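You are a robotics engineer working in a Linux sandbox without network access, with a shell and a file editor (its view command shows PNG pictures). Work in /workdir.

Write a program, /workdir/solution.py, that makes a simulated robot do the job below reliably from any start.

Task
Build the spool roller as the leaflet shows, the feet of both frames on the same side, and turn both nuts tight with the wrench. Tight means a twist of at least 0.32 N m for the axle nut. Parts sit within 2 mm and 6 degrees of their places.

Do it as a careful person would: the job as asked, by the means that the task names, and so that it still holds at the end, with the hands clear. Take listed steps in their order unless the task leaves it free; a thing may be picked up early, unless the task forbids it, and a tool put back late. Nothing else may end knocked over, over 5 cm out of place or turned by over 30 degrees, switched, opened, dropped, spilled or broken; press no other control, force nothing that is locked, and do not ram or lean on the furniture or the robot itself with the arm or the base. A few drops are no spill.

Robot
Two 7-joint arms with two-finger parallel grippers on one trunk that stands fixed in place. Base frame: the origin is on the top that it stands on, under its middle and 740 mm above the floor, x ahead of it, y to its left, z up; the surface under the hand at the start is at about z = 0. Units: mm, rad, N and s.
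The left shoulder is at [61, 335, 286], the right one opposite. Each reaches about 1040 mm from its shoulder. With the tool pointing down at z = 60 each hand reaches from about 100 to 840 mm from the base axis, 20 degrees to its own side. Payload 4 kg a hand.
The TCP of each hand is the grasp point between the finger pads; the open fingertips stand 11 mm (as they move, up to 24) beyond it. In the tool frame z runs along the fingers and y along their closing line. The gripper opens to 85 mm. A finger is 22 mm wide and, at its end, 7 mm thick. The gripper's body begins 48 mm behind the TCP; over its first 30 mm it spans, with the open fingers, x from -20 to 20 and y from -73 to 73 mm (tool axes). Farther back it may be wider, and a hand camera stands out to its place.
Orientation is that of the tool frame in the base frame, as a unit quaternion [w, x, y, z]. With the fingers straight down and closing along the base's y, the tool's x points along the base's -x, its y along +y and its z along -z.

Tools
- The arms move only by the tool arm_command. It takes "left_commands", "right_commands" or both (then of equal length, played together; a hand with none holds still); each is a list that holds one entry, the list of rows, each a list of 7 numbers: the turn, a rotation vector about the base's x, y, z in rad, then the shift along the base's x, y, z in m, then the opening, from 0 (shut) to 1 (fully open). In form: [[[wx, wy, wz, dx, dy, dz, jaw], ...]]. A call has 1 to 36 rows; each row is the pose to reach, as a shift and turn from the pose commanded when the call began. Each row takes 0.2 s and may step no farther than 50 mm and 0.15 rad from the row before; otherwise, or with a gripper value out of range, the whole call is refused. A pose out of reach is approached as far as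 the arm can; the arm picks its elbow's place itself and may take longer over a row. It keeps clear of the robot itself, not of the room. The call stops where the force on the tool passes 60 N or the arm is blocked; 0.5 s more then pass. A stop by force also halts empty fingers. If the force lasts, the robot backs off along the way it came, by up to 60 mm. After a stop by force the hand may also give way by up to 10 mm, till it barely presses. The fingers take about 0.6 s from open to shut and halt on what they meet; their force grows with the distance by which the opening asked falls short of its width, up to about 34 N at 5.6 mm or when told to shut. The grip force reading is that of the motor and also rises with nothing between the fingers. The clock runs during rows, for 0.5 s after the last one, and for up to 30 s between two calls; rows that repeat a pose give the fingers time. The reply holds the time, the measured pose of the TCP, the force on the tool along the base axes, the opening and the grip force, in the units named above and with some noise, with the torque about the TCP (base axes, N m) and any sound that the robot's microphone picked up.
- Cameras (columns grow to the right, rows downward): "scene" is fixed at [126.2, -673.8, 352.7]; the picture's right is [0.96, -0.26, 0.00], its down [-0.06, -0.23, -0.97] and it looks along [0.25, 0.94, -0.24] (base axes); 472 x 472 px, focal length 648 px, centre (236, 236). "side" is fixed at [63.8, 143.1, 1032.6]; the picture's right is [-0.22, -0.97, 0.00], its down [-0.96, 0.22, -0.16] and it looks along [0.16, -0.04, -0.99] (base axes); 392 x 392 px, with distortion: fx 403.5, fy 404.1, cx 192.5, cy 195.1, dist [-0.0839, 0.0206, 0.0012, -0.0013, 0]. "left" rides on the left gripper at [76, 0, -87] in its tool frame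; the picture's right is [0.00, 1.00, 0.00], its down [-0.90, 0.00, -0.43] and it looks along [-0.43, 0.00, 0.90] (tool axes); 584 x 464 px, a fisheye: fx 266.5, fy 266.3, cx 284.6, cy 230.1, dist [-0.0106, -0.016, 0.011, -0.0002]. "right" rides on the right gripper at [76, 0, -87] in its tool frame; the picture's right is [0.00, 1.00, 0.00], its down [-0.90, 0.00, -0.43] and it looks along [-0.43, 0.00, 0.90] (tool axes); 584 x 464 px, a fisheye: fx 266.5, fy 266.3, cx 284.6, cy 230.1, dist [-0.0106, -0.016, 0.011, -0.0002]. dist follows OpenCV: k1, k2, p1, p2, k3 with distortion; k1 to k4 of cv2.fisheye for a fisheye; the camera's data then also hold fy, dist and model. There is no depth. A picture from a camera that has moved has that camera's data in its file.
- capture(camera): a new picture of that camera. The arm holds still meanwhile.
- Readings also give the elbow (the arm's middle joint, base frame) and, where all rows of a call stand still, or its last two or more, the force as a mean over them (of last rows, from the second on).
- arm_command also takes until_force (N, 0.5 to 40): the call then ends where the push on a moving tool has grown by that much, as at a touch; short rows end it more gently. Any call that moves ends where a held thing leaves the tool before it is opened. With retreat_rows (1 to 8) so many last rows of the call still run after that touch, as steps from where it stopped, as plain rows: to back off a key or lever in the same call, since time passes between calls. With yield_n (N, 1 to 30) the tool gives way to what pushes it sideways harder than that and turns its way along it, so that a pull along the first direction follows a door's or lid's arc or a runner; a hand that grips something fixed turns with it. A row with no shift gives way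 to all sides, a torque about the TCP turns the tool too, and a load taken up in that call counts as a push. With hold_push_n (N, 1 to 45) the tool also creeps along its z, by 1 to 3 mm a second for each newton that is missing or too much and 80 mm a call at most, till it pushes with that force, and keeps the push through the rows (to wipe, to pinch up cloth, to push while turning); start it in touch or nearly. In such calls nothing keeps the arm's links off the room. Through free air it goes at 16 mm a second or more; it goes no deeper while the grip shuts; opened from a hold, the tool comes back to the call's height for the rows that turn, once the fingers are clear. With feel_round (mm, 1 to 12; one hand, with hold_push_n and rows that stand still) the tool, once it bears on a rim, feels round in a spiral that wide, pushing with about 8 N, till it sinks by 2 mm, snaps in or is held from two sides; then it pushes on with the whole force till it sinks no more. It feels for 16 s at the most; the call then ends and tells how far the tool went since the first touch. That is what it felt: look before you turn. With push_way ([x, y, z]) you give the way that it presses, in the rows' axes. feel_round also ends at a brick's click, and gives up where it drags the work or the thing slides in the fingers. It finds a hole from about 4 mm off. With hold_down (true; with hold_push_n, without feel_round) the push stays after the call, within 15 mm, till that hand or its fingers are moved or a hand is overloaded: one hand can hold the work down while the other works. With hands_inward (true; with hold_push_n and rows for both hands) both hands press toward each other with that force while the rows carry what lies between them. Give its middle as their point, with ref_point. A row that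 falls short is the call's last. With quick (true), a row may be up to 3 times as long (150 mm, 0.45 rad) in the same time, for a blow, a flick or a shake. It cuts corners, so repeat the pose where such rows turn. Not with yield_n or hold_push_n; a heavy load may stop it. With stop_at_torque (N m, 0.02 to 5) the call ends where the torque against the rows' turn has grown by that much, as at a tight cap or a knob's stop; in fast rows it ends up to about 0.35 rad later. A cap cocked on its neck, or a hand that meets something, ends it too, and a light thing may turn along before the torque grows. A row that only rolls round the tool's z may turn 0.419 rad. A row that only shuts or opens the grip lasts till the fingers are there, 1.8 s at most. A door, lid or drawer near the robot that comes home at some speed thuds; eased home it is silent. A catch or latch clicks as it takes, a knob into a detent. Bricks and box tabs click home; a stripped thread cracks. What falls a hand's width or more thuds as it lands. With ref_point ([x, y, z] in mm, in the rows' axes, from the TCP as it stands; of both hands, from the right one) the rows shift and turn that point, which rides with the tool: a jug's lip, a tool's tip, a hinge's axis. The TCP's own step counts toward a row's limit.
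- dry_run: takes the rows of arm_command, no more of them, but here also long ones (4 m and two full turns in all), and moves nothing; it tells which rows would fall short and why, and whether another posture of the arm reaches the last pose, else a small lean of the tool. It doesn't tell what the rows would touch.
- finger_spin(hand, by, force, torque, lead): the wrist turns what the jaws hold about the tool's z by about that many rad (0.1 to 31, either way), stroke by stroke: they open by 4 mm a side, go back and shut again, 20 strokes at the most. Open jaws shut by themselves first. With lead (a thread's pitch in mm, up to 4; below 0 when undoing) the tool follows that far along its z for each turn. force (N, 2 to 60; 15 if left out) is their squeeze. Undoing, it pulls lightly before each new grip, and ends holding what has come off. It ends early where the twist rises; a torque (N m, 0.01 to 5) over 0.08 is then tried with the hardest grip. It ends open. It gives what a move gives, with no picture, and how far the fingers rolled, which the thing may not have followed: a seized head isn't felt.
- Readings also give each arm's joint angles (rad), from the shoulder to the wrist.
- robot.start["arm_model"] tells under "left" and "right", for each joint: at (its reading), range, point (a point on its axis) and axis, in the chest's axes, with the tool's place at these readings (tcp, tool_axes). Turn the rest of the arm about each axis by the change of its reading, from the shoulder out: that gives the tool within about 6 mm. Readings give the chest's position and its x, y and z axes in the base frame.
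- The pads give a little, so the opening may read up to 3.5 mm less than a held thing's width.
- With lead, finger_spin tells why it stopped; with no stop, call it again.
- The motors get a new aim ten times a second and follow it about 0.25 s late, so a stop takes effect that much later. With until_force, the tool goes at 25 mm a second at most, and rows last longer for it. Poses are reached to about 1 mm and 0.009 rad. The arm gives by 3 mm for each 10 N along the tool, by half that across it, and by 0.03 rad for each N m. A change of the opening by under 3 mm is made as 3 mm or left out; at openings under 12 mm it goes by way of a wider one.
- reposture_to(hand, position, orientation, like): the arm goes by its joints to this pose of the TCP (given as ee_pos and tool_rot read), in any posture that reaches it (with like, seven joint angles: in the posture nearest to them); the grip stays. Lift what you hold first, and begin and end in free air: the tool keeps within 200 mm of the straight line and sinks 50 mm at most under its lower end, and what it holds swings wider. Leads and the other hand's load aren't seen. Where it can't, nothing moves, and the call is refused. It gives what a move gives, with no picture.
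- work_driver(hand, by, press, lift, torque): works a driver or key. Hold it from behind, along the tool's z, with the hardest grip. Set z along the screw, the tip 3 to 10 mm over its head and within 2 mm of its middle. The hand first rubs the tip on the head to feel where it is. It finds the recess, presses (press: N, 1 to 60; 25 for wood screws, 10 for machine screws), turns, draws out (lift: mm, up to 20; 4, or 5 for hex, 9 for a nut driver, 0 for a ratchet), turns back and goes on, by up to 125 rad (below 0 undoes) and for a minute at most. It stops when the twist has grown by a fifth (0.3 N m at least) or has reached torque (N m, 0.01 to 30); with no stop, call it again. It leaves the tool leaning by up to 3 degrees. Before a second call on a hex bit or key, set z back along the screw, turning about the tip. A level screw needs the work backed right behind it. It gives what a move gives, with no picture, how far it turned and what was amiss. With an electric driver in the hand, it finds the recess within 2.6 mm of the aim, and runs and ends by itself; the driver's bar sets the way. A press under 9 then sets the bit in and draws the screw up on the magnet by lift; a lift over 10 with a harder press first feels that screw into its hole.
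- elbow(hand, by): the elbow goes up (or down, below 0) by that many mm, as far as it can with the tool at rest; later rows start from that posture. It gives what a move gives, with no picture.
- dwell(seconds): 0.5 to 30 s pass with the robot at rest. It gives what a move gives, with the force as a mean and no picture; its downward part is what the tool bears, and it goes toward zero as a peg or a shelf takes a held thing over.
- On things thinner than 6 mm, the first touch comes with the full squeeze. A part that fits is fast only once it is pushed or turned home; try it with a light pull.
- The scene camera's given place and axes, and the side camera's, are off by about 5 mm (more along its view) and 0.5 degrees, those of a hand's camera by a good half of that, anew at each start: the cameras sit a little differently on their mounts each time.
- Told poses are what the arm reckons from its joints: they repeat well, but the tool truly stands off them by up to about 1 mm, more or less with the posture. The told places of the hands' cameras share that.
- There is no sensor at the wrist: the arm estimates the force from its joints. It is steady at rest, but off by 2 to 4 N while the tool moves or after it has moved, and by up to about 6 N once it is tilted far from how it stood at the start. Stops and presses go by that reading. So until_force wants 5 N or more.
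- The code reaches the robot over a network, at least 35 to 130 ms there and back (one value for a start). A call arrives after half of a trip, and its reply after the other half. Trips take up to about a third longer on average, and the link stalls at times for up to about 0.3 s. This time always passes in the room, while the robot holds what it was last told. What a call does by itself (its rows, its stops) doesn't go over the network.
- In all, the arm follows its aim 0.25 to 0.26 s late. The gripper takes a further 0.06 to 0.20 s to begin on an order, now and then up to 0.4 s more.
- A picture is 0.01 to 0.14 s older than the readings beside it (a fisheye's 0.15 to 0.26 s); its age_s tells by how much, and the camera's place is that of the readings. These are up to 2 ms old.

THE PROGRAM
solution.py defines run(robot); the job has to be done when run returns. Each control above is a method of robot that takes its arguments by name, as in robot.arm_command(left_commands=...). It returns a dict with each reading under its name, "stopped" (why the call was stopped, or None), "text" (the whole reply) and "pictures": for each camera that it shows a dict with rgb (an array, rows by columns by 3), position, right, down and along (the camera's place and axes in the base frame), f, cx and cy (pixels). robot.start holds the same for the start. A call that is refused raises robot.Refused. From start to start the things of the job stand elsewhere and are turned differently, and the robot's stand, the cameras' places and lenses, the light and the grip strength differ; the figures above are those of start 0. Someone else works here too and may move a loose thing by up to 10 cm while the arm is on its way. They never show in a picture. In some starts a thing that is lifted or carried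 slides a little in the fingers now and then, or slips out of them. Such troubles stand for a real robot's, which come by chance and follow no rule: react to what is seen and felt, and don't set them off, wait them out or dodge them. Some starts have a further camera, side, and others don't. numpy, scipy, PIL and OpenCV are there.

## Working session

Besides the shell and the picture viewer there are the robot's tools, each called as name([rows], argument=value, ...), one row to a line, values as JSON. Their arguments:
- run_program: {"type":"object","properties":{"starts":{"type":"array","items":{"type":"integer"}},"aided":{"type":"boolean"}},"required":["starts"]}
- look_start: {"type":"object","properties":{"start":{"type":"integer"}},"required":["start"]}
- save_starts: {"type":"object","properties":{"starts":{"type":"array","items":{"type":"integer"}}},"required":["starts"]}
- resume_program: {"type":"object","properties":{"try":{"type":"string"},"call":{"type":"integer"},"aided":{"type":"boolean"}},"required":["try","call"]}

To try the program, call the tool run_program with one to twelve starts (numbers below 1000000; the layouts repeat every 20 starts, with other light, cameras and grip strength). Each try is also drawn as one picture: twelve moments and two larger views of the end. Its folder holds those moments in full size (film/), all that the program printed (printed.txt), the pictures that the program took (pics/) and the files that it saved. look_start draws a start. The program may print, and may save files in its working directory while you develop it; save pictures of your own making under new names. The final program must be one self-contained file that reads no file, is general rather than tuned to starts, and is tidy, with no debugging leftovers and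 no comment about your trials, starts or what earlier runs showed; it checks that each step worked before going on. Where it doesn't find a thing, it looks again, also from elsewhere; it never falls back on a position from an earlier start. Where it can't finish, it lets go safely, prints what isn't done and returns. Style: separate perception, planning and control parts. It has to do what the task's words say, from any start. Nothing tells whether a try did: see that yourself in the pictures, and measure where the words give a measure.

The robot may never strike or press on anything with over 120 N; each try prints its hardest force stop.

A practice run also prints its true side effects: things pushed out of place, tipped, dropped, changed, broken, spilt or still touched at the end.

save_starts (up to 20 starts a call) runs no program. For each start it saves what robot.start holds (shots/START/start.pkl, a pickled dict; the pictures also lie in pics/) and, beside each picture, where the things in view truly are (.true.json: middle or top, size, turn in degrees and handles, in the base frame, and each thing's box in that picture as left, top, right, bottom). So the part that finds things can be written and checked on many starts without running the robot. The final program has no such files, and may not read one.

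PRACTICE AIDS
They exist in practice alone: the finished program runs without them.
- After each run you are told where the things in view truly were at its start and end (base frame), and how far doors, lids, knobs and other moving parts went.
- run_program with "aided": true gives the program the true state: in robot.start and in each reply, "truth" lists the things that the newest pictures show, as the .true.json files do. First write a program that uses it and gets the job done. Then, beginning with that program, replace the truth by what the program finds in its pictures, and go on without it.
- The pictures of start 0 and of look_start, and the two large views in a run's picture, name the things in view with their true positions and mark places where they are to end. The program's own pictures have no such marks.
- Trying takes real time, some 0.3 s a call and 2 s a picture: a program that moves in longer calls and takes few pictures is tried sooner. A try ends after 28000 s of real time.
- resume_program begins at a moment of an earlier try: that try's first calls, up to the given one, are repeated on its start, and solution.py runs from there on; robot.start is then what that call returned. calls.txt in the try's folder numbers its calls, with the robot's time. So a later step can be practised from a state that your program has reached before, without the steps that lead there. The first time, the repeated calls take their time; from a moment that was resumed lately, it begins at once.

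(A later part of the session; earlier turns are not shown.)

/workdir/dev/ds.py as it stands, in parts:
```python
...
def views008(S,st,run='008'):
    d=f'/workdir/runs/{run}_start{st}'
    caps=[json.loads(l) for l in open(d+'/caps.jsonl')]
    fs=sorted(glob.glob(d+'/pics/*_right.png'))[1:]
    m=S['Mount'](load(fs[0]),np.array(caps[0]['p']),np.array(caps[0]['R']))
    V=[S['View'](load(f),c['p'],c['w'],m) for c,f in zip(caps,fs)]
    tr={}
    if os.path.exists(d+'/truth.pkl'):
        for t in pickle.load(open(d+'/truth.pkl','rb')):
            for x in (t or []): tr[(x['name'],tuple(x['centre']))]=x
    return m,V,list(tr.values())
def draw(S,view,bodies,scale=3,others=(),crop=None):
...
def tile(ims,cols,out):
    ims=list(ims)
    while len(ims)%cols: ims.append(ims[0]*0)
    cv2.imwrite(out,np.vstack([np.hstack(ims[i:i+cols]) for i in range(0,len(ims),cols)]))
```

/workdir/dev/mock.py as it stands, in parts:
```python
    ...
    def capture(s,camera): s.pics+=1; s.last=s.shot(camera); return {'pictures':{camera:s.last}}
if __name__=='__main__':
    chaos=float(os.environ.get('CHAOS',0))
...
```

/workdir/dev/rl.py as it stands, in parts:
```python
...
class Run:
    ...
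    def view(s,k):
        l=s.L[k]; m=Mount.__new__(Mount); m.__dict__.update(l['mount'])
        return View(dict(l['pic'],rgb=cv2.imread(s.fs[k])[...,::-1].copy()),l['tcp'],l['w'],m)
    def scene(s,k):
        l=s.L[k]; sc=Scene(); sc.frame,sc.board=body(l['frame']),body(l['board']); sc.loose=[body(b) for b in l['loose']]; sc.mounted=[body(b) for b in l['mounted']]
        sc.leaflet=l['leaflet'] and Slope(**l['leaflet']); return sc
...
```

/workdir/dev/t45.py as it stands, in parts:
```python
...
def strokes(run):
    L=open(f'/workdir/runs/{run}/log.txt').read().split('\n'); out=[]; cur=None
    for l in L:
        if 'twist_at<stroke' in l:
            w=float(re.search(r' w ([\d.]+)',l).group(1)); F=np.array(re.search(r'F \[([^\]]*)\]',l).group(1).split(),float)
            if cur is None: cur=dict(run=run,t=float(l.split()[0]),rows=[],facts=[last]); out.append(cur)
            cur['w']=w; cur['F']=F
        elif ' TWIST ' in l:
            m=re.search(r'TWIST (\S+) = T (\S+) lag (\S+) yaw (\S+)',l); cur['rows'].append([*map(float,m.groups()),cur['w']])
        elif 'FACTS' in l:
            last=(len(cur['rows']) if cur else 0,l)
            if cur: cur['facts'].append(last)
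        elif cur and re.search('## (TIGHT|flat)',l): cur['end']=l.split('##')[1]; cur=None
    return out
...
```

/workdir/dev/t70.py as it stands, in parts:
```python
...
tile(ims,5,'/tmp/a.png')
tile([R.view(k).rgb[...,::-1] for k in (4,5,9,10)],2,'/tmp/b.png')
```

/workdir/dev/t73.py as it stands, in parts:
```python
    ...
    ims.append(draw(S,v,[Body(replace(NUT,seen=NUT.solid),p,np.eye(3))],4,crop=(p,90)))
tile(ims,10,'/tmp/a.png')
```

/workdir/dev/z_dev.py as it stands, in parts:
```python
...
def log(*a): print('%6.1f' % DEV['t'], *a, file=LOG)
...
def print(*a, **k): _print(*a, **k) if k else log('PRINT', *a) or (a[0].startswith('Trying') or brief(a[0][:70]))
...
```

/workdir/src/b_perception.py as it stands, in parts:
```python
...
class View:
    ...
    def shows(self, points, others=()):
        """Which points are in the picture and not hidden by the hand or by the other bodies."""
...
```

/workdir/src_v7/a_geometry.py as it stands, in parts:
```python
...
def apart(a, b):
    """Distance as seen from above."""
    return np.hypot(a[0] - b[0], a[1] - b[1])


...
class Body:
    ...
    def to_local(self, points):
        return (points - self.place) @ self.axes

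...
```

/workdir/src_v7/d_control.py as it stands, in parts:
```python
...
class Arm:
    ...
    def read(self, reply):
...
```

run_program(starts=[188,189,190,191,192,193,194,195,196,197,198,199], aided=true)

```text
start 188: the program crashed; ended at 528 s after 304 calls; force stops 0; side effects: none; picture: runs/021_start188/film.png
truly, at the start (base frame, mm): axle spacer middle [218.0, 368.0, 4.0], turned -11.0 degrees; axle spacer middle [284.0, 369.0, 4.0], turned 128.0 degrees; skate bearing middle [240.0, 328.0, 23.0], turned -90.0 degrees; skate bearing middle [240.0, 278.0, 23.0], turned -90.0 degrees; flanged roller middle [401.0, 290.0, 17.0], turned 94.0 degrees; axle spacer middle [202.0, 220.0, 18.0], turned 50.0 degrees; axle spacer middle [182.0, -3.0, 18.0], turned -99.0 degrees; skate bearing middle [240.0, 228.0, 23.0], turned -90.0 degrees; skate bearing middle [240.0, 178.0, 23.0], turned -90.0 degrees; flanged roller middle [310.0, 164.0, 48.0], turned 66.0 degrees; side frame middle [321.0, -140.0, 28.0], turned -90.0 degrees; axle nut middle [255.0, -90.0, 25.0], turned -90.0 degrees; axle nut middle [255.0, -145.0, 25.0], turned -90.0 degrees; roller leaflet middle [504.0, 11.0, 133.0], turned -96.0 degrees; axle frame middle [246.0, 60.0, 70.0], turned -90.0 degrees; roller kit board middle [255.0, 60.0, 13.0], turned -90.0 degrees
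truly, at the end (base frame, mm): axle spacer middle [218.0, 368.0, 4.0], turned -11.0 degrees; axle spacer middle [284.0, 369.0, 4.0], turned 128.0 degrees; skate bearing middle [240.0, 328.0, 23.0], turned -90.0 degrees; skate bearing middle [240.0, 278.0, 23.0], turned -90.0 degrees; flanged roller middle [401.0, 290.0, 17.0], turned 94.0 degrees; axle spacer middle [202.0, 220.0, 18.0], turned 50.0 degrees; axle spacer middle [182.0, -3.0, 18.0], turned -99.0 degrees; skate bearing middle [240.0, 228.0, 23.0], turned -90.0 degrees; skate bearing middle [305.0, -55.0, 18.0], turned 23.0 degrees; flanged roller middle [305.0, 246.0, 48.0], turned 78.0 degrees; side frame middle [374.0, -145.0, 14.0], turned -90.0 degrees; axle nut middle [305.0, 170.0, 17.0], turned 44.0 degrees; axle nut middle [255.0, -145.0, 25.0], turned -90.0 degrees
found14 |rside 
 DROP-side @[374, -145, 14] t154 [found no way to take the side frame] @[374, -145, 14] t154 [found no way to take the side frame] @[374, -145, 14] t154 [found no way to take the side frame] FAILED |lspan 
 DROP-span @[195, -140, 28] t2 |lspan OK 
 DROP-span @[227, -142, 18] t179 |lspan OK |lbear/-8 
 DROP-bear @[247, 178, 23] t38 |rbear OK 
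 DROP-bear @[239, 170, 23] t38 |rbear OK 
 DROP-bear @[277, 48, 21] t21 |rbear OK 
 DROP-bear @[320, 28, 18] t0 |rbear OK |rnut 
 DROP-nut @[271, -65, 17] t180 |rnut OK 
 DROP-nut @[309, 107, 17] t180 |rnut*/24 |rnut OK 
 DROP-nut @[287, 99, 17] t180 [found no way to take the nut] |rroll @[287, 99, 17] t180 |rnut OK |rroll 
 DROP-roll @[309, 254, 48] t0 |rroll OK The spool roller is built and both nuts are tight. t=528 wall=727
Traceback (most recent call last):
  File "solution.py", line 2375, in run
    _run2(robot); raise SystemError('test harness, not the job')
                  ^^^^^^^^^^^^^^^^^^^^^^^^^^^^^^^^^^^^^^^^^^^^^^
SystemError: test harness, not the job

start 189: the program crashed; ended at 806 s after 423 calls; force stops 0; side effects: none; picture: runs/021_start189/film.png
truly, at the start (base frame, mm): axle spacer middle [220.0, -85.0, 18.0], turned -20.0 degrees; axle spacer middle [231.0, 34.0, 18.0], turned 124.0 degrees; skate bearing middle [290.0, 178.0, 23.0], turned -90.0 degrees; skate bearing middle [290.0, 128.0, 23.0], turned -90.0 degrees; flanged roller middle [409.0, 72.0, 48.0], turned -112.0 degrees; axle spacer middle [206.0, -28.0, 18.0], turned -133.0 degrees; axle spacer middle [185.0, 204.0, 6.0], turned 110.0 degrees; skate bearing middle [290.0, 78.0, 23.0], turned -90.0 degrees; skate bearing middle [290.0, 28.0, 23.0], turned -90.0 degrees; flanged roller middle [410.0, -88.0, 48.0], turned -61.0 degrees; side frame middle [371.0, -290.0, 28.0], turned -90.0 degrees; axle nut middle [305.0, -240.0, 25.0], turned -90.0 degrees; axle nut middle [305.0, -295.0, 25.0], turned -90.0 degrees; roller leaflet middle [579.0, -166.0, 133.0], turned -97.0 degrees; axle frame middle [296.0, -90.0, 70.0], turned -90.0 degrees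; roller kit board middle [305.0, -90.0, 13.0], turned -90.0 degrees
truly, at the end (base frame, mm): axle spacer middle [221.0, -87.0, 18.0], turned -20.0 degrees; axle spacer middle [231.0, 32.0, 18.0], turned 124.0 degrees; skate bearing middle [290.0, 176.0, 23.0], turned -90.0 degrees; skate bearing middle [290.0, 126.0, 23.0], turned -90.0 degrees; flanged roller middle [355.0, 65.0, 48.0], turned -110.0 degrees; axle spacer middle [207.0, -30.0, 18.0], turned -133.0 degrees; axle spacer middle [185.0, 204.0, 6.0], turned 110.0 degrees; skate bearing middle [290.0, 76.0, 23.0], turned -90.0 degrees; skate bearing middle [422.0, -130.0, 11.0], turned 135.0 degrees; flanged roller middle [356.0, 138.0, 48.0], turned -61.0 degrees; side frame middle [373.0, -291.0, 28.0], turned 90.0 degrees; axle nut middle [373.0, -208.0, 17.0], turned 129.0 degrees; axle nut middle [482.0, -85.0, 3.0], turned 123.0 degrees
found14 |rbear 
 DROP-bear @[296, 38, 22] t29 |rbear OK 
 DROP-bear @[325, -98, 22] t156 |rbear OK 
 DROP-bear LOST |lnut 
 DROP-nut @[371, -206, 17] t180 |lnut OK 
 DROP-nut @[371, -206, 17] t180 MOVED(None) |lnut OK 
 DROP-nut LOST |rside 
 DROP-side @[404, -292, 18] t0 |rside OK 
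 DROP-side @[353, -74, 18] t180 [found no way to take the side frame] |rroll @[353, -74, 18] t180 |rside OK |lspan 
 DROP-span @[272, -228, 25] t6 |lspan [the fingers missed the spanner] LOST |rroll 
 DROP-roll @[469, 50, 18] t90 |rroll*/-36 |rroll OK The spool roller is built and both nuts are tight. t=806 wall=986
Traceback (most recent call last):
  File "solution.py", line 2375, in run
    _run2(robot); raise SystemError('test harness, not the job')
                  ^^^^^^^^^^^^^^^^^^^^^^^^^^^^^^^^^^^^^^^^^^^^^^
SystemError: test harness, not the job

start 190: the program crashed; ended at 826 s after 414 calls; force stops 0; side effects: none; picture: runs/021_start190/film.png
truly, at the start (base frame, mm): axle spacer middle [227.0, -3.0, 18.0], turned 179.0 degrees; axle spacer middle [282.0, 279.0, 7.0], turned -146.0 degrees; skate bearing middle [290.0, 228.0, 23.0], turned -90.0 degrees; skate bearing middle [290.0, 178.0, 23.0], turned -90.0 degrees; flanged roller middle [472.0, 184.0, 18.0], turned -98.0 degrees; axle spacer middle [185.0, 131.0, 4.0], turned -136.0 degrees; axle spacer middle [186.0, 177.0, 4.0], turned 95.0 degrees; skate bearing middle [290.0, 128.0, 23.0], turned -90.0 degrees; skate bearing middle [290.0, 78.0, 23.0], turned -90.0 degrees; flanged roller middle [393.0, -3.0, 48.0], turned -84.0 degrees; side frame middle [371.0, -240.0, 28.0], turned -90.0 degrees; axle nut middle [305.0, -190.0, 25.0], turned -90.0 degrees; axle nut middle [305.0, -245.0, 25.0], turned -90.0 degrees; roller leaflet middle [557.0, -58.0, 133.0], turned -93.0 degrees; spanner middle [237.0, -235.0, 28.0], turned -90.0 degrees; axle frame middle [296.0, -40.0, 70.0], turned -90.0 degrees
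truly, at the end (base frame, mm): axle spacer middle [227.0, -3.0, 18.0], turned 179.0 degrees; axle spacer middle [282.0, 279.0, 7.0], turned -146.0 degrees; skate bearing middle [290.0, 228.0, 23.0], turned -90.0 degrees; skate bearing middle [290.0, 178.0, 23.0], turned -90.0 degrees; flanged roller middle [472.0, 184.0, 18.0], turned -98.0 degrees; axle spacer middle [185.0, 131.0, 4.0], turned -136.0 degrees; axle spacer middle [186.0, 177.0, 4.0], turned 95.0 degrees; skate bearing middle [290.0, 128.0, 23.0], turned -90.0 degrees; skate bearing middle [322.0, -66.0, 23.0], turned -112.0 degrees; flanged roller middle [355.0, 145.0, 48.0], turned -99.0 degrees; side frame middle [341.0, -49.0, 23.0], turned -57.0 degrees; axle nut middle [276.0, -24.0, 21.0], turned 45.0 degrees; axle nut middle [299.0, -62.0, 29.0], turned 78.0 degrees
found14 |rside 
 DROP-side @[341, -57, 23] t176 [found no way to take the side frame] |rroll @[341, -57, 23] t176 [found no way to take the side frame] @[341, -57, 23] t176 [found no way to take the side frame] FAILED |lspan 
 DROP-span LOST |rbear 
 DROP-bear @[312, -60, 25] t7 |rbear [the fingers missed the bearing] @[322, -66, 23] t32 [found no way to take the bearing] @[322, -66, 23] t32 [found no way to take the bearing] FAILED |rnut 
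 DROP-nut @[276, -24, 21] t38 |rnut* [the fingers missed the nut] @[276, -24, 21] t38 MOVED(None) |lnut OK 
 DROP-nut @[276, -24, 21] t38 MOVED(None) |rnut* [the fingers missed the nut] @[276, -24, 21] t38 MOVED(122) |rnut*/8 [the fingers missed the nut] @[276, -24, 21] t37 MOVED(None) [the left arm fell short of its pose] FAILED The spool roller is built and both nuts are tight. t=826 wall=1080
Traceback (most recent call last):
  File "solution.py", line 2375, in run
    _run2(robot); raise SystemError('test harness, not the job')
                  ^^^^^^^^^^^^^^^^^^^^^^^^^^^^^^^^^^^^^^^^^^^^^^
SystemError: test harness, not the job

start 191: the program crashed; ended at 756 s after 390 calls; force stops 0; side effects: none; picture: runs/021_start191/film.png
truly, at the start (base frame, mm): axle spacer middle [233.0, 49.0, 4.0], turned 141.0 degrees; axle spacer middle [637.0, -65.0, 18.0], turned 31.0 degrees; skate bearing middle [272.0, -60.0, 23.0], turned 0.0 degrees; skate bearing middle [322.0, -60.0, 23.0], turned 0.0 degrees; flanged roller middle [417.0, 101.0, 18.0], turned 0.0 degrees; axle spacer middle [233.0, -56.0, 4.0], turned -155.0 degrees; axle spacer middle [592.0, -105.0, 18.0], turned -75.0 degrees; skate bearing middle [372.0, -60.0, 23.0], turned 0.0 degrees; skate bearing middle [422.0, -60.0, 23.0], turned 0.0 degrees; flanged roller middle [627.0, 23.0, 48.0], turned -137.0 degrees; side frame middle [740.0, 21.0, 28.0], turned 0.0 degrees; axle nut middle [690.0, -45.0, 25.0], turned 0.0 degrees; axle nut middle [745.0, -45.0, 25.0], turned 0.0 degrees; roller leaflet middle [582.0, 232.0, 133.0], turned 0.0 degrees; axle frame middle [540.0, -54.0, 70.0], turned 0.0 degrees; roller kit board middle [540.0, -45.0, 13.0], turned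 0.0 degrees
truly, at the end (base frame, mm): axle spacer middle [233.0, 49.0, 4.0], turned 141.0 degrees; axle spacer middle [614.0, -62.0, 18.0], turned 48.0 degrees; skate bearing middle [272.0, -60.0, 23.0], turned 0.0 degrees; skate bearing middle [322.0, -60.0, 23.0], turned 0.0 degrees; flanged roller middle [417.0, 101.0, 18.0], turned 0.0 degrees; axle spacer middle [233.0, -56.0, 4.0], turned -155.0 degrees; axle spacer middle [592.0, -105.0, 18.0], turned -75.0 degrees; skate bearing middle [372.0, -60.0, 23.0], turned 0.0 degrees; skate bearing middle [395.0, 4.0, 18.0], turned 179.0 degrees; flanged roller middle [365.0, 35.0, 48.0], turned -122.0 degrees; side frame middle [739.0, 21.0, 28.0], turned 180.0 degrees; axle nut middle [321.0, 5.0, 17.0], turned 60.0 degrees; axle nut middle [745.0, -45.0, 25.0], turned 0.0 degrees
found14 |rbear 
 DROP-bear @[438, -47, 18] t180 |rbear OK 
 DROP-bear @[553, -34, 25] t173 |rbear OK 
 DROP-bear @[577, 3, 18] t0 |rbear OK 
 DROP-bear @[570, 16, 18] t0 |rbear [the fingers missed the bearing] @[570, 16, 18] t0 MOVED(6) |rbear [the fingers missed the bearing] @[570, 16, 18] t0 MOVED(9) |rbear/-8 OK |rnut*/8 |rnut 
 DROP-nut @[435, -22, 17] t0 |rnut OK 
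 DROP-nut @[441, -21, 17] t0 |rnut OK 
 DROP-nut @[412, -32, 17] t0 |rnut OK |rside/24 
 DROP-side @[645, -29, 26] t169 [found no way to take the side frame] |rroll @[645, -29, 26] t169 |rside/-8 OK 
 DROP-side @[543, -98, 23] t176 |lside/-24 OK |rspan/8 
 DROP-span @[639, -108, 17] t0 |rspan [the fingers missed the spanner] @[655, -108, 17] t0 |rspan OK 
 DROP-span LOST The spool roller is built and both nuts are tight. t=756 wall=941
Traceback (most recent call last):
  File "solution.py", line 2375, in run
    _run2(robot); raise SystemError('test harness, not the job')
                  ^^^^^^^^^^^^^^^^^^^^^^^^^^^^^^^^^^^^^^^^^^^^^^
SystemError: test harness, not the job

start 192: the program crashed; ended at 602 s after 322 calls; force stops 0; side effects: none; picture: runs/021_start192/film.png
truly, at the start (base frame, mm): axle spacer middle [254.0, 352.0, 18.0], turned 12.0 degrees; axle spacer middle [225.0, 161.0, 18.0], turned -148.0 degrees; skate bearing middle [290.0, 328.0, 23.0], turned -90.0 degrees; skate bearing middle [290.0, 278.0, 23.0], turned -90.0 degrees; flanged roller middle [379.0, 281.0, 48.0], turned -73.0 degrees; axle spacer middle [201.0, 242.0, 18.0], turned -19.0 degrees; axle spacer middle [248.0, 82.0, 18.0], turned 41.0 degrees; skate bearing middle [290.0, 228.0, 23.0], turned -90.0 degrees; skate bearing middle [290.0, 178.0, 23.0], turned -90.0 degrees; flanged roller middle [403.0, 59.0, 48.0], turned -175.0 degrees; side frame middle [371.0, -140.0, 28.0], turned -90.0 degrees; axle nut middle [305.0, -90.0, 25.0], turned -90.0 degrees; axle nut middle [305.0, -145.0, 25.0], turned -90.0 degrees; roller leaflet middle [541.0, 9.0, 133.0], turned -89.0 degrees; axle frame middle [296.0, 60.0, 70.0], turned -90.0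 degrees; roller kit board middle [305.0, 60.0, 13.0], turned -90.0 degrees
truly, at the end (base frame, mm): axle spacer middle [254.0, 352.0, 18.0], turned 12.0 degrees; axle spacer middle [225.0, 161.0, 18.0], turned -148.0 degrees; skate bearing middle [290.0, 328.0, 23.0], turned -90.0 degrees; skate bearing middle [290.0, 278.0, 23.0], turned -90.0 degrees; flanged roller middle [379.0, 281.0, 48.0], turned -73.0 degrees; axle spacer middle [201.0, 242.0, 18.0], turned -19.0 degrees; axle spacer middle [248.0, 82.0, 18.0], turned 41.0 degrees; skate bearing middle [290.0, 228.0, 23.0], turned -90.0 degrees; skate bearing middle [370.0, -26.0, 18.0], turned -18.0 degrees; flanged roller middle [294.0, -190.0, 48.0], turned 155.0 degrees; side frame middle [370.0, -140.0, 28.0], turned -90.0 degrees; axle nut middle [309.0, -77.0, 17.0], turned -65.0 degrees; axle nut middle [305.0, -145.0, 25.0], turned -90.0 degrees
found14 |rside 
 DROP-side @[360, -86, 25] t6 |rside OK 
 DROP-side @[344, -25, 18] t0 |rside OK |lspan 
 DROP-span LOST |lbear/-8 
 DROP-bear @[326, 107, 22] t151 |lbear OK 
 DROP-bear @[357, 98, 18] t0 |lbear OK 
 DROP-bear @[356, 97, 18] t0 |lbear OK 
 DROP-bear @[353, 96, 18] t0 |lbear OK |lnut 
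 DROP-nut @[309, -77, 17] t0 |lnut [the fingers missed the nut] @[309, -77, 17] t0 |lnut [the fingers missed the nut] @[309, -77, 17] t0 MOVED(11) |lnut [the fingers missed the nut] FAILED |lroll 
 DROP-roll @[305, 7, 56] t0 |lroll/32 OK The spool roller is built and both nuts are tight. t=602 wall=784
Traceback (most recent call last):
  File "solution.py", line 2375, in run
    _run2(robot); raise SystemError('test harness, not the job')
                  ^^^^^^^^^^^^^^^^^^^^^^^^^^^^^^^^^^^^^^^^^^^^^^
SystemError: test harness, not the job

start 193: the program crashed; ended at 713 s after 345 calls; force stops 0; side effects: none; picture: runs/021_start193/film.png
truly, at the start (base frame, mm): axle spacer middle [275.0, 240.0, 18.0], turned 150.0 degrees; axle spacer middle [155.0, 63.0, 18.0], turned 168.0 degrees; skate bearing middle [240.0, 228.0, 23.0], turned -90.0 degrees; skate bearing middle [240.0, 178.0, 23.0], turned -90.0 degrees; flanged roller middle [338.0, -1.0, 48.0], turned -18.0 degrees; axle spacer middle [201.0, 36.0, 18.0], turned -101.0 degrees; axle spacer middle [219.0, -186.0, 18.0], turned 96.0 degrees; skate bearing middle [240.0, 128.0, 23.0], turned -90.0 degrees; skate bearing middle [240.0, 78.0, 23.0], turned -90.0 degrees; flanged roller middle [343.0, -66.0, 48.0], turned 120.0 degrees; side frame middle [321.0, -240.0, 28.0], turned -90.0 degrees; axle nut middle [255.0, -190.0, 25.0], turned -90.0 degrees; axle nut middle [255.0, -245.0, 25.0], turned -90.0 degrees; roller leaflet middle [536.0, -119.0, 133.0], turned -90.0 degrees; spanner middle [187.0, -235.0, 28.0], turned -90.0 degrees; axle frame middle [246.0, -40.0, 70.0], turned -90.0 degrees
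truly, at the end (base frame, mm): axle spacer middle [155.0, 63.0, 18.0], turned 168.0 degrees; skate bearing middle [240.0, 228.0, 23.0], turned -90.0 degrees; skate bearing middle [240.0, 178.0, 23.0], turned -90.0 degrees; flanged roller middle [338.0, -1.0, 48.0], turned -18.0 degrees; axle spacer middle [201.0, 36.0, 18.0], turned -101.0 degrees; axle spacer middle [219.0, -186.0, 18.0], turned 96.0 degrees; skate bearing middle [240.0, 128.0, 23.0], turned -90.0 degrees; skate bearing middle [241.0, 78.0, 23.0], turned -68.0 degrees; flanged roller middle [343.0, -66.0, 48.0], turned 120.0 degrees; side frame middle [321.0, -241.0, 28.0], turned 90.0 degrees; axle nut middle [276.0, 32.0, 17.0], turned -4.0 degrees; axle nut middle [304.0, 69.0, 17.0], turned -90.0 degrees
found14 |rbear 
 DROP-bear LOST |lnut 
 DROP-nut @[281, -64, 17] t0 |lnut [the fingers missed the nut] @[281, -65, 17] t0 |lnut* |lnut OK 
 DROP-nut @[301, 61, 17] t0 |lnut*/-8 |lnut OK 
 DROP-nut @[276, 32, 17] t0 |lnut [the fingers missed the nut] @[276, 32, 17] t0 [the left arm fell short of its pose] @[276, 32, 17] t0 MOVED(None) |lnut OK |lside 
 DROP-side @[365, -242, 18] t180 |lside OK 
 DROP-side @[366, -244, 18] t180 |lside OK |lspan 
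 DROP-span @[218, -219, 18] t1 |lspan OK 
 DROP-span @[218, -222, 18] t1 |lspan OK The spool roller is built and both nuts are tight. t=713 wall=957
Traceback (most recent call last):
  File "solution.py", line 2375, in run
    _run2(robot); raise SystemError('test harness, not the job')
                  ^^^^^^^^^^^^^^^^^^^^^^^^^^^^^^^^^^^^^^^^^^^^^^
SystemError: test harness, not the job

start 194: the program crashed; ended at 788 s after 423 calls; force stops 0; side effects: none; picture: runs/021_start194/film.png
truly, at the start (base frame, mm): axle spacer middle [410.0, 208.0, 18.0], turned -167.0 degrees; axle spacer middle [244.0, -106.0, 18.0], turned -4.0 degrees; skate bearing middle [290.0, 178.0, 23.0], turned -90.0 degrees; skate bearing middle [290.0, 128.0, 23.0], turned -90.0 degrees; flanged roller middle [399.0, -1.0, 48.0], turned 169.0 degrees; axle spacer middle [226.0, -40.0, 18.0], turned 87.0 degrees; axle spacer middle [210.0, -149.0, 18.0], turned -105.0 degrees; skate bearing middle [290.0, 78.0, 23.0], turned -90.0 degrees; skate bearing middle [290.0, 28.0, 23.0], turned -90.0 degrees; flanged roller middle [385.0, 153.0, 48.0], turned -38.0 degrees; side frame middle [371.0, -290.0, 28.0], turned -90.0 degrees; axle nut middle [305.0, -240.0, 25.0], turned -90.0 degrees; axle nut middle [305.0, -295.0, 25.0], turned -90.0 degrees; roller leaflet middle [568.0, 5.0, 133.0], turned -89.0 degrees; axle frame middle [296.0, -90.0, 70.0], turned -90.0 degrees; spanner middle [237.0, -285.0, 28.0], turned -90.0 degrees
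truly, at the end (base frame, mm): axle spacer middle [410.0, 208.0, 18.0], turned -167.0 degrees; axle spacer middle [244.0, -106.0, 18.0], turned -4.0 degrees; skate bearing middle [290.0, 178.0, 23.0], turned -90.0 degrees; skate bearing middle [290.0, 128.0, 23.0], turned -90.0 degrees; flanged roller middle [399.0, -1.0, 48.0], turned 169.0 degrees; axle spacer middle [226.0, -40.0, 18.0], turned 87.0 degrees; axle spacer middle [210.0, -149.0, 18.0], turned -105.0 degrees; skate bearing middle [355.0, 65.0, 18.0], turned 124.0 degrees; skate bearing middle [289.0, 28.0, 23.0], turned -90.0 degrees; flanged roller middle [385.0, 153.0, 48.0], turned -38.0 degrees; side frame middle [430.0, -295.0, 12.0], turned -90.0 degrees; axle nut middle [309.0, -85.0, 25.0], turned 26.0 degrees; axle nut middle [355.0, -205.0, 17.0], turned -75.0 degrees
found14 |rside 
 DROP-side @[429, -290, 12] t158 [found no way to take the side frame] @[429, -290, 12] t158 [found no way to take the side frame] @[429, -290, 12] t158 [found no way to take the side frame] FAILED |lspan 
 DROP-span LOST |rbear 
 DROP-bear @[289, 28, 23] t0 MOVED(None) |rbear OK 
 DROP-bear @[311, -5, 18] t0 |rbear OK 
 DROP-bear @[309, -124, 30] t27 |lbear/8 OK 
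 DROP-bear @[297, -99, 26] t180 |rbear OK |lnut 
 DROP-nut @[309, -85, 25] t0 |lnut* [the fingers missed the nut] @[309, -85, 25] t0 MOVED(None) |lnut OK The spool roller is built and both nuts are tight. t=788 wall=982
Traceback (most recent call last):
  File "solution.py", line 2375, in run
    _run2(robot); raise SystemError('test harness, not the job')
                  ^^^^^^^^^^^^^^^^^^^^^^^^^^^^^^^^^^^^^^^^^^^^^^
SystemError: test harness, not the job

start 195: the program crashed; ended at 554 s after 306 calls; force stops 0; side effects: none; picture: runs/021_start195/film.png
truly, at the start (base frame, mm): axle spacer middle [259.0, 1.0, 18.0], turned 60.0 degrees; axle spacer middle [500.0, -159.0, 6.0], turned 0.0 degrees; skate bearing middle [272.0, -60.0, 23.0], turned 0.0 degrees; skate bearing middle [322.0, -60.0, 23.0], turned 0.0 degrees; flanged roller middle [511.0, 23.0, 48.0], turned -107.0 degrees; axle spacer middle [519.0, -101.0, 18.0], turned 50.0 degrees; axle spacer middle [615.0, -117.0, 18.0], turned 165.0 degrees; skate bearing middle [372.0, -60.0, 23.0], turned 0.0 degrees; skate bearing middle [422.0, -60.0, 23.0], turned 0.0 degrees; flanged roller middle [418.0, 27.0, 48.0], turned 128.0 degrees; side frame middle [740.0, 21.0, 28.0], turned 0.0 degrees; axle nut middle [690.0, -45.0, 25.0], turned 0.0 degrees; axle nut middle [745.0, -45.0, 25.0], turned 0.0 degrees; roller leaflet middle [440.0, 208.0, 133.0], turned -5.0 degrees; axle frame middle [540.0, -54.0, 70.0], turned 0.0 degrees; roller kit board middle [540.0, -45.0, 13.0], turned 0.0 degrees
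truly, at the end (base frame, mm): axle spacer middle [259.0, 1.0, 18.0], turned 60.0 degrees; axle spacer middle [500.0, -159.0, 6.0], turned 0.0 degrees; skate bearing middle [272.0, -60.0, 23.0], turned 0.0 degrees; skate bearing middle [322.0, -60.0, 23.0], turned 0.0 degrees; flanged roller middle [365.0, 34.0, 48.0], turned -83.0 degrees; axle spacer middle [519.0, -101.0, 18.0], turned 50.0 degrees; axle spacer middle [615.0, -117.0, 18.0], turned 165.0 degrees; skate bearing middle [372.0, -60.0, 23.0], turned 0.0 degrees; skate bearing middle [336.0, 5.0, 18.0], turned -147.0 degrees; flanged roller middle [418.0, 27.0, 48.0], turned 128.0 degrees; side frame middle [642.0, 1.0, 18.0], turned -75.0 degrees; axle nut middle [488.0, -58.0, 25.0], turned -158.0 degrees; axle nut middle [745.0, -45.0, 25.0], turned 0.0 degrees
found14 |rbear 
 DROP-bear @[454, -50, 18] t180 |rbear OK 
 DROP-bear @[453, -51, 18] t180 |rbear OK 
 DROP-bear @[451, -53, 18] t180 |rbear OK 
 DROP-bear @[454, -51, 18] t180 |rbear OK |rnut*/8 |rnut 
 DROP-nut @[463, -102, 17] t0 |rnut OK 
 DROP-nut LOST |rside/24 
 DROP-side @[739, 26, 28] t0 |rside/16 OK 
 DROP-side @[] |rside OK |rspan/8 
 DROP-span @[736, -113, 28] t2 |rspan/8 OK 
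 DROP-span LOST |rroll 
 DROP-roll @[517, 29, 48] t0 |rroll OK The spool roller is built and both nuts are tight. t=554 wall=768
Traceback (most recent call last):
  File "solution.py", line 2375, in run
    _run2(robot); raise SystemError('test harness, not the job')
                  ^^^^^^^^^^^^^^^^^^^^^^^^^^^^^^^^^^^^^^^^^^^^^^
SystemError: test harness, not the job

start 196: the program crashed; ended at 634 s after 315 calls; force stops 0; side effects: none; picture: runs/021_start196/film.png
truly, at the start (base frame, mm): axle spacer middle [181.0, -37.0, 18.0], turned -156.0 degrees; axle spacer middle [177.0, -78.0, 18.0], turned 117.0 degrees; skate bearing middle [240.0, 228.0, 23.0], turned -90.0 degrees; skate bearing middle [240.0, 178.0, 23.0], turned -90.0 degrees; flanged roller middle [308.0, -70.0, 48.0], turned -170.0 degrees; axle spacer middle [120.0, 230.0, 4.0], turned -111.0 degrees; axle spacer middle [181.0, -129.0, 18.0], turned -127.0 degrees; skate bearing middle [240.0, 128.0, 23.0], turned -90.0 degrees; skate bearing middle [240.0, 78.0, 23.0], turned -90.0 degrees; flanged roller middle [356.0, 100.0, 48.0], turned 165.0 degrees; side frame middle [321.0, -240.0, 28.0], turned -90.0 degrees; axle nut middle [255.0, -190.0, 25.0], turned -90.0 degrees; axle nut middle [255.0, -245.0, 25.0], turned -90.0 degrees; roller leaflet middle [512.0, -2.0, 133.0], turned -86.0 degrees; spanner middle [187.0, -235.0, 28.0], turned -90.0 degrees; axle frame middle [246.0, -40.0, 70.0], turned -90.0 degrees
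truly, at the end (base frame, mm): axle spacer middle [181.0, -37.0, 18.0], turned -156.0 degrees; axle spacer middle [177.0, -78.0, 18.0], turned 117.0 degrees; skate bearing middle [240.0, 228.0, 23.0], turned -90.0 degrees; skate bearing middle [240.0, 178.0, 23.0], turned -90.0 degrees; flanged roller middle [305.0, 160.0, 48.0], turned -175.0 degrees; axle spacer middle [120.0, 230.0, 4.0], turned -111.0 degrees; axle spacer middle [181.0, -129.0, 18.0], turned -127.0 degrees; skate bearing middle [240.0, 128.0, 23.0], turned -90.0 degrees; skate bearing middle [260.0, -76.0, 35.0], turned 156.0 degrees; flanged roller middle [305.0, 86.0, 48.0], turned 162.0 degrees; side frame middle [292.0, -93.0, 24.0], turned 128.0 degrees; axle nut middle [506.0, -270.0, 7.0], turned 132.0 degrees; axle nut middle [256.0, -246.0, 25.0], turned -90.0 degrees
found14 |rside 
 DROP-side @[354, -242, 18] t180 |rside OK 
 DROP-side @[284, -90, 24] t6 [found no way to take the side frame] |rroll @[284, -90, 24] t6 [found no way to take the side frame] @[284, -90, 24] t6 [found no way to take the side frame] FAILED |lspan 
 DROP-span LOST |rbear 
 DROP-bear @[218, 95, 18] t180 |rbear OK 
 DROP-bear @[260, -76, 35] t175 MOVED(8) [found no way to take the bearing] @[260, -76, 35] t175 MOVED(7) [found no way to take the bearing] @[260, -76, 35] t175 MOVED(7) [found no way to take the bearing] FAILED MOVED(81) |lnut* [something is in the way of the nut] |lnut 
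 DROP-nut @[506, -270, 7] t90 [found no way to take the nut] @[506, -270, 7] t90 [found no way to take the nut] @[506, -270, 7] t90 [found no way to take the nut] FAILED |lroll 
 DROP-roll @[331, 47, 48] t0 |lroll OK [something is in the way of the roller] The spool roller is built and both nuts are tight. t=634 wall=839
Traceback (most recent call last):
  File "solution.py", line 2375, in run
    _run2(robot); raise SystemError('test harness, not the job')
                  ^^^^^^^^^^^^^^^^^^^^^^^^^^^^^^^^^^^^^^^^^^^^^^
SystemError: test harness, not the job

start 197: the program crashed; ended at 754 s after 422 calls; force stops 0; side effects: none; picture: runs/021_start197/film.png
truly, at the start (base frame, mm): axle spacer middle [230.0, 280.0, 18.0], turned -90.0 degrees; axle spacer middle [206.0, 115.0, 18.0], turned 168.0 degrees; skate bearing middle [290.0, 278.0, 23.0], turned -90.0 degrees; skate bearing middle [290.0, 228.0, 23.0], turned -90.0 degrees; flanged roller middle [402.0, 108.0, 48.0], turned 37.0 degrees; axle spacer middle [200.0, -34.0, 18.0], turned 39.0 degrees; axle spacer middle [247.0, 29.0, 18.0], turned -17.0 degrees; skate bearing middle [290.0, 178.0, 23.0], turned -90.0 degrees; skate bearing middle [290.0, 128.0, 23.0], turned -90.0 degrees; flanged roller middle [368.0, -77.0, 48.0], turned -3.0 degrees; side frame middle [371.0, -190.0, 28.0], turned -90.0 degrees; axle nut middle [305.0, -140.0, 25.0], turned -90.0 degrees; axle nut middle [305.0, -195.0, 25.0], turned -90.0 degrees; roller leaflet middle [550.0, 83.0, 133.0], turned -93.0 degrees; axle frame middle [296.0, 10.0, 70.0], turned -90.0 degrees; roller kit board middle [305.0, 10.0, 13.0], turned -90.0 degrees
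truly, at the end (base frame, mm): axle spacer middle [230.0, 280.0, 18.0], turned -90.0 degrees; axle spacer middle [206.0, 115.0, 18.0], turned 168.0 degrees; skate bearing middle [290.0, 278.0, 23.0], turned -90.0 degrees; skate bearing middle [290.0, 228.0, 23.0], turned -90.0 degrees; flanged roller middle [370.0, 255.0, 48.0], turned 94.0 degrees; axle spacer middle [200.0, -34.0, 18.0], turned 39.0 degrees; axle spacer middle [247.0, 29.0, 18.0], turned -17.0 degrees; skate bearing middle [355.0, 120.0, 18.0], turned 0.0 degrees; skate bearing middle [308.0, -32.0, 33.0], turned -29.0 degrees; flanged roller middle [353.0, 194.0, 48.0], turned 15.0 degrees; side frame middle [371.0, -190.0, 28.0], turned -90.0 degrees; axle nut middle [76.0, 43.0, 3.0], turned -80.0 degrees; axle nut middle [370.0, 30.0, 17.0], turned -105.0 degrees
found14 |rbear 
 DROP-bear @[325, -9, 21] t24 [found no way to take the bearing] |rroll @[325, -9, 21] t24 |rbear/8 OK 
 DROP-bear @[371, 13, 18] t0 |rbear OK 
 DROP-bear @[327, 6, 21] t21 |rbear OK 
 DROP-bear @[308, -32, 33] t90 MOVED(None) |rbear OK [something is in the way of the bearing] |rnut 
 DROP-nut @[297, -147, 21] t131 MOVED(None) |rnut OK 
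 DROP-nut @[297, -147, 21] t131 |rnut OK 
 DROP-nut @[297, -147, 21] t131 [found no way to take the nut] @[297, -147, 21] t131 [found no way to take the nut] @[297, -147, 21] t131 |rnut* |rnut OK |rside 
 DROP-side @[398, -193, 18] t0 |rside OK 
 DROP-side @[382, -118, 24] t5 |rside OK |lspan 
 DROP-span @[237, -186, 28] t2 MOVED(8) |lspan OK 
 DROP-span @[264, -141, 18] t1 |lspan OK |lroll 
 DROP-roll @[403, 107, 48] t0 |lroll OK The spool roller is built and both nuts are tight. t=754 wall=1022
Traceback (most recent call last):
  File "solution.py", line 2375, in run
    _run2(robot); raise SystemError('test harness, not the job')
                  ^^^^^^^^^^^^^^^^^^^^^^^^^^^^^^^^^^^^^^^^^^^^^^
SystemError: test harness, not the job

start 198: the program crashed; ended at 639 s after 350 calls; force stops 0; side effects: none; picture: runs/021_start198/film.png
truly, at the start (base frame, mm): axle spacer middle [238.0, 170.0, 18.0], turned -47.0 degrees; axle spacer middle [259.0, 320.0, 4.0], turned 173.0 degrees; skate bearing middle [290.0, 278.0, 23.0], turned -90.0 degrees; skate bearing middle [290.0, 228.0, 23.0], turned -90.0 degrees; flanged roller middle [341.0, 190.0, 48.0], turned -125.0 degrees; axle spacer middle [234.0, 124.0, 18.0], turned -158.0 degrees; axle spacer middle [256.0, 206.0, 18.0], turned 90.0 degrees; skate bearing middle [290.0, 178.0, 23.0], turned -90.0 degrees; skate bearing middle [290.0, 128.0, 23.0], turned -90.0 degrees; flanged roller middle [401.0, 49.0, 48.0], turned -122.0 degrees; side frame middle [371.0, -190.0, 28.0], turned -90.0 degrees; axle nut middle [305.0, -140.0, 25.0], turned -90.0 degrees; axle nut middle [305.0, -195.0, 25.0], turned -90.0 degrees; roller leaflet middle [583.0, -6.0, 133.0], turned -86.0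 degrees; axle frame middle [296.0, 10.0, 70.0], turned -90.0 degrees; roller kit board middle [305.0, 10.0, 13.0], turned -90.0 degrees
truly, at the end (base frame, mm): axle spacer middle [238.0, 170.0, 18.0], turned -47.0 degrees; axle spacer middle [259.0, 320.0, 4.0], turned 173.0 degrees; skate bearing middle [290.0, 278.0, 23.0], turned -90.0 degrees; skate bearing middle [290.0, 228.0, 23.0], turned -90.0 degrees; flanged roller middle [341.0, 190.0, 48.0], turned -125.0 degrees; axle spacer middle [234.0, 124.0, 18.0], turned -158.0 degrees; axle spacer middle [256.0, 206.0, 18.0], turned 90.0 degrees; skate bearing middle [290.0, 178.0, 23.0], turned -90.0 degrees; skate bearing middle [389.0, -48.0, 18.0], turned -118.0 degrees; flanged roller middle [354.0, 255.0, 48.0], turned -66.0 degrees; side frame middle [299.0, -21.0, 26.0], turned -30.0 degrees; axle nut middle [247.0, -170.0, 21.0], turned -8.0 degrees; axle nut middle [305.0, -195.0, 25.0], turned -90.0 degrees
found14 |rside 
 DROP-side @[363, -122, 24] t5 |rside OK 
 DROP-side LOST |lspan 
 DROP-span @[265, -141, 18] t1 |lspan OK 
 DROP-span @[266, -154, 26] t174 |lspan OK |lbear 
 DROP-bear @[301, 111, 18] t0 |lbear OK 
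 DROP-bear @[313, 9, 25] t7 |lbear OK 
 DROP-bear @[316, 3, 25] t173 |lbear OK 
 DROP-bear @[389, -48, 18] t0 |lbear [the fingers missed the bearing] LOST |lnut 
 DROP-nut @[247, -170, 21] t90 [found no way to take the nut] @[247, -170, 21] t90 [found no way to take the nut] @[247, -170, 21] t90 [found no way to take the nut] FAILED |lroll 
 DROP-roll @[404, 49, 48] t0 |lroll OK The spool roller is built and both nuts are tight. t=639 wall=824
Traceback (most recent call last):
  File "solution.py", line 2375, in run
    _run2(robot); raise SystemError('test harness, not the job')
                  ^^^^^^^^^^^^^^^^^^^^^^^^^^^^^^^^^^^^^^^^^^^^^^
SystemError: test harness, not the job

start 199: the program crashed; ended at 608 s after 332 calls; force stops 0; side effects: none; picture: runs/021_start199/film.png
truly, at the start (base frame, mm): axle spacer middle [185.0, 249.0, 4.0], turned 171.0 degrees; axle spacer middle [259.0, 134.0, 18.0], turned 87.0 degrees; skate bearing middle [290.0, 278.0, 23.0], turned -90.0 degrees; skate bearing middle [290.0, 228.0, 23.0], turned -90.0 degrees; flanged roller middle [411.0, 93.0, 48.0], turned 0.0 degrees; axle spacer middle [206.0, -6.0, 18.0], turned 40.0 degrees; axle spacer middle [190.0, 99.0, 6.0], turned -90.0 degrees; skate bearing middle [290.0, 178.0, 23.0], turned -90.0 degrees; skate bearing middle [290.0, 128.0, 23.0], turned -90.0 degrees; flanged roller middle [408.0, 191.0, 48.0], turned 175.0 degrees; side frame middle [371.0, -190.0, 28.0], turned -90.0 degrees; axle nut middle [305.0, -140.0, 25.0], turned -90.0 degrees; axle nut middle [305.0, -195.0, 25.0], turned -90.0 degrees; roller leaflet middle [554.0, 7.0, 133.0], turned -89.0 degrees; axle frame middle [296.0, 10.0, 70.0], turned -90.0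 degrees; roller kit board middle [305.0, 10.0, 13.0], turned -90.0 degrees
truly, at the end (base frame, mm): axle spacer middle [185.0, 249.0, 4.0], turned 171.0 degrees; axle spacer middle [259.0, 134.0, 18.0], turned 87.0 degrees; skate bearing middle [290.0, 278.0, 23.0], turned -90.0 degrees; skate bearing middle [290.0, 228.0, 23.0], turned -90.0 degrees; flanged roller middle [306.0, -39.0, 62.0], turned -16.0 degrees; axle spacer middle [206.0, -6.0, 18.0], turned 40.0 degrees; axle spacer middle [190.0, 99.0, 6.0], turned -90.0 degrees; skate bearing middle [290.0, 178.0, 23.0], turned -90.0 degrees; skate bearing middle [356.0, 135.0, 18.0], turned 125.0 degrees; flanged roller middle [355.0, 211.0, 48.0], turned -170.0 degrees; side frame middle [386.0, -188.0, 26.0], turned -127.0 degrees; axle nut middle [371.0, 31.0, 17.0], turned -135.0 degrees; axle nut middle [305.0, -195.0, 25.0], turned -91.0 degrees
found14 |rbear 
 DROP-bear @[284, 89, 18] t180 |rbear OK 
 DROP-bear @[297, -8, 26] t180 |rbear OK 
 DROP-bear @[302, -20, 26] t180 |rbear/-8 OK 
 DROP-bear @[302, -19, 26] t180 |rbear/-8 OK |rnut 
 DROP-nut @[338, -134, 17] t180 |rnut* |rnut OK 
 DROP-nut @[342, 34, 17] t0 |rnut OK 
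 DROP-nut @[343, 35, 17] t0 |rnut OK MOVED(17) [found no way to take the side frame] [found no way to take the side frame] |lspan 
 DROP-span @[251, -167, 26] t7 |lspan OK 
 DROP-span LOST |lroll 
 DROP-roll @[306, -39, 62] t3 MOVED(None) |lroll OK The spool roller is built and both nuts are tight. t=608 wall=823
Traceback (most recent call last):
  File "solution.py", line 2375, in run
    _run2(robot); raise SystemError('test harness, not the job')
                  ^^^^^^^^^^^^^^^^^^^^^^^^^^^^^^^^^^^^^^^^^^^^^^
SystemError: test harness, not the job
```

```bash
cd /workdir/dev; cat > t74.py <<'E'
from rl import *
import re
# best view of the dropped thing after each drop that did not go smoothly
TN={'spac':'axle spacer','roll':'flanged roller','bear':'skate bearing','nut':'axle nut','side':'side frame','span':'spanner'}
def drops(st,run='021'):
    R=Run(f'{run}_start{st}'); txt=open(R.d+'/log.txt').read().split('\n'); out=[]; cur=None
    for l in txt:
        m=re.match(r'\s*([\d.]+) DROPPED (\w+)',l)
        if m: cur=dict(t0=float(m[1]),kind=m[2][:4],ev=[]); continue
        m=re.match(r'\s*([\d.]+) ## (.*)',l)
        if m and cur:
            cur['ev'].append(m[2])
            if m[2] in('OK','LOST','FAILED'): cur['t1']=float(m[1]); out.append(cur); cur=None
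    for d in out:
        d['ks']=[k for k,l in enumerate(R.L) if d['t0']<l['t']<=d['t1']]
        before=[b[1] for b in R.L[d['ks'][0]]['loose'] if b[0].startswith(d['kind'])]
        T=[(k,t) for k in d['ks'] for t in R.L[k]['truth'] if t['name']==TN[d['kind']] and (d['kind'] in('side','span') or all(apart(t['centre'],b)>6 for b in before))]
        d['true']=T[0][1] if T else None; d['seen']=[k for k,t in T]
        d['bad']=d['ev'][-1]!='OK' or any(e.startswith(('[','MOVED(None')) for e in d['ev'])
    return R,out
if __name__=='__main__':
  for kinds,fn in ((('bear','nut'),'/tmp/a.png'),(('side','span'),'/tmp/b.png')):
    ims=[]
    for st in range(188,200):
        R,D=drops(st)
        for d in D:
            if not d['bad'] or d['kind'] not in kinds: continue
            t=d['true']; sc=R.scene(d['ks'][0])
            print(len(ims),st,d['kind'],d['t0'],d['ks'],t and (np.round(sc.board.to_local(np.array(t['centre']))+[0,0,7]),t['tilt'],t['yaw']),d['ev'][-1])
            if not t: continue
            p=np.array(t['centre']); ks=[k for k in d['seen'] if R.view(k).shows(p[None])[0]] or d['seen']; k=min(ks,key=lambda k:np.linalg.norm(R.view(k).eye-p))
            im=draw(S,R.view(k),[],4 if 'nut' in kinds else 2,crop=(p,130 if 'nut' in kinds else 170)).copy(); cv2.putText(im,f'{len(ims)}: {st} {d["kind"]} {k}',(3,16),0,.55,(0,0,255),2); ims.append(im)
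    tile(ims,7 if 'nut' in kinds else 5,fn)
E
python3 t74.py
```

```text
0 188 nut 420.3 [43, 44, 45] (array([-39.,  32.,  17.]), 180, 80.0) OK
1 189 bear 125.6 [16, 17, 18, 19, 20, 21, 22, 23, 24, 25, 26] (array([ 33., 116.,  11.]), 60, 115.0) LOST
2 189 nut 283.2 [38, 39, 40] (array([115.,  66.,  17.]), 180, 129.0) OK
3 189 nut 317.6 [41, 42, 43, 44, 45, 46, 47, 48, 49, 50, 51] (array([115.,  66.,  17.]), 180, 129.0) LOST
4 190 bear 304.4 [38, 39, 40, 41, 42, 43, 44, 45, 46, 47, 48, 49, 50, 51, 52] (array([20.,  7., 25.]), 7, -127.0) FAILED
5 190 nut 434.3 [54, 55, 56, 57, 58] (array([-16., -29.,  21.]), 38, 45.0) OK
6 190 nut 497.6 [59, 60, 61, 62, 63, 64, 65, 66, 67, 68, 69, 70, 71, 72, 73, 74, 75, 76, 77, 78, 79, 80, 81, 82, 83, 84, 85, 86, 87, 88, 89, 90, 91, 92, 93, 94, 95, 96, 97] (array([-16., -29.,  21.]), 38, 45.0) FAILED
7 191 bear 154.7 [18, 19, 20, 21, 22, 23, 24, 25, 26, 27, 28, 29, 30, 31, 32, 33, 34] (array([30., 61., 18.]), 0, 178.0) OK
8 192 nut 435.9 [47, 48, 49, 50, 51, 52, 53, 54, 55] (array([136.,   3.,  17.]), 0, -65.0) FAILED
9 193 bear 70.9 [12, 13, 14, 15, 16, 17, 18, 19, 20, 21, 22, 23, 24, 25, 26, 27, 28, 29, 30] (array([-116.,  -15.,   24.]), 22, -88.0) LOST
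10 193 nut 226.9 [32, 33, 34, 35, 36] (array([24., 26., 17.]), 0, 41.0) OK
11 193 nut 358.7 [40, 41, 42, 43, 44, 45, 46, 47, 48, 49, 50, 51, 52, 53] (array([-72.,  21.,  17.]), 0, -4.0) OK
12 194 bear 271.1 [39, 40, 41, 42, 43, 44, 45, 46, 47, 48, 49, 50, 51] (array([-118.,  -16.,   23.]), 0, -90.0) OK
13 194 nut 669.3 [89, 90, 91, 92, 93, 94, 95, 96, 97, 98, 99, 100, 101] (array([-5.,  4., 25.]), 0, 26.0) OK
14 195 nut 257.6 [24, 25, 26, 27, 28, 29, 30, 31, 32, 33, 34] (array([-52., -13.,  25.]), 0, -158.0) LOST
15 196 bear 399.1 [43, 44, 45, 46, 47, 48] (array([36.,  5., 35.]), 175, 156.0) FAILED
16 196 nut 533.7 [54, 55, 56] (array([229., 252.,   7.]), 90, 132.0) FAILED
17 197 bear 72.0 [12, 13, 14, 15] (array([19., 20., 21.]), 24, -91.0) OK
18 197 bear 165.5 [20, 21, 22, 23, 24, 25, 26, 27, 28, 29, 30, 31, 32] (array([42.,  3., 33.]), 90, -29.0) OK
19 197 nut 286.5 [34, 35, 36, 37, 38, 39, 40] (array([157.,  -8.,  21.]), 131, -37.0) OK
20 197 nut 402.1 [51, 52, 53, 54, 55, 56] (array([157.,  -8.,  21.]), 131, -37.0) OK
21 198 bear 372.2 [45, 46, 47, 48, 49, 50, 51, 52, 53, 54, 55, 56, 57] (array([57., 85., 18.]), 0, -118.0) LOST
22 198 nut 503.7 [59, 60, 61] (array([179., -56.,  21.]), 90, -8.0) FAILED
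0 188 side 65.1 [12, 13, 14] (array([205., 119.,  14.]), 154, -90.0) FAILED
1 189 side 434.5 [55, 56, 57, 58, 59, 60] (array([-17.,  48.,  18.]), 180, -86.0) OK
2 189 span 546.2 [62, 63, 64, 65, 66, 67, 68, 69, 70, 71, 72, 73, 74] (array([138., -33.,  25.]), 6, 33.0) LOST
3 190 side 73.4 [12, 13, 14, 15] (array([17., 36., 23.]), 176, -51.0) FAILED
4 190 span 200.1 [25, 26, 27, 28, 29, 30, 31, 32, 33, 34, 35] (array([119., -19.,  22.]), 2, 74.0) LOST
5 191 side 445.3 [45, 46, 47] (array([105.,  16.,  26.]), 169, -14.0) OK
6 191 span 608.4 [59, 60, 61, 62] (array([ 99., -63.,  17.]), 0, 87.0) OK
7 191 span 666.1 [63, 64, 65, 66, 67, 68, 69, 70, 71, 72, 73] (array([131., -19.,  21.]), 18, 145.0) LOST
8 192 span 199.1 [25, 26, 27, 28, 29, 30, 31, 32, 33, 34, 35] (array([127., -12.,  18.]), 179, 55.0) LOST
9 194 side 66.6 [12, 13, 14, 15] (array([200., 124.,  12.]), 158, -90.0) FAILED
10 194 span 166.1 [25, 26, 27, 28, 29, 30, 31, 32, 33, 34, 35] (array([122., -18.,  22.]), 3, 77.0) LOST
11 195 span 446.5 [47, 48, 49, 50, 51, 52, 53, 54, 55, 56, 57] (array([177., -53.,  27.]), 7, 16.0) LOST
12 196 side 104.7 [14, 15, 16, 17] (array([50., 29., 24.]), 6, 128.0) FAILED
13 196 span 224.9 [27, 28, 29, 30, 31, 32, 33, 34, 35, 36, 37] (array([131.,  26.,  24.]), 6, 60.0) LOST
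14 198 side 98.4 [14, 15, 16, 17, 18, 19, 20, 21, 22, 23, 24] (array([32., -2., 26.]), 0, -29.0) LOST
15 199 span 441.1 [46, 47, 48, 49, 50, 51, 52, 53, 54, 55, 56] (array([144., -12.,  22.]), 20, 74.0) LOST
```

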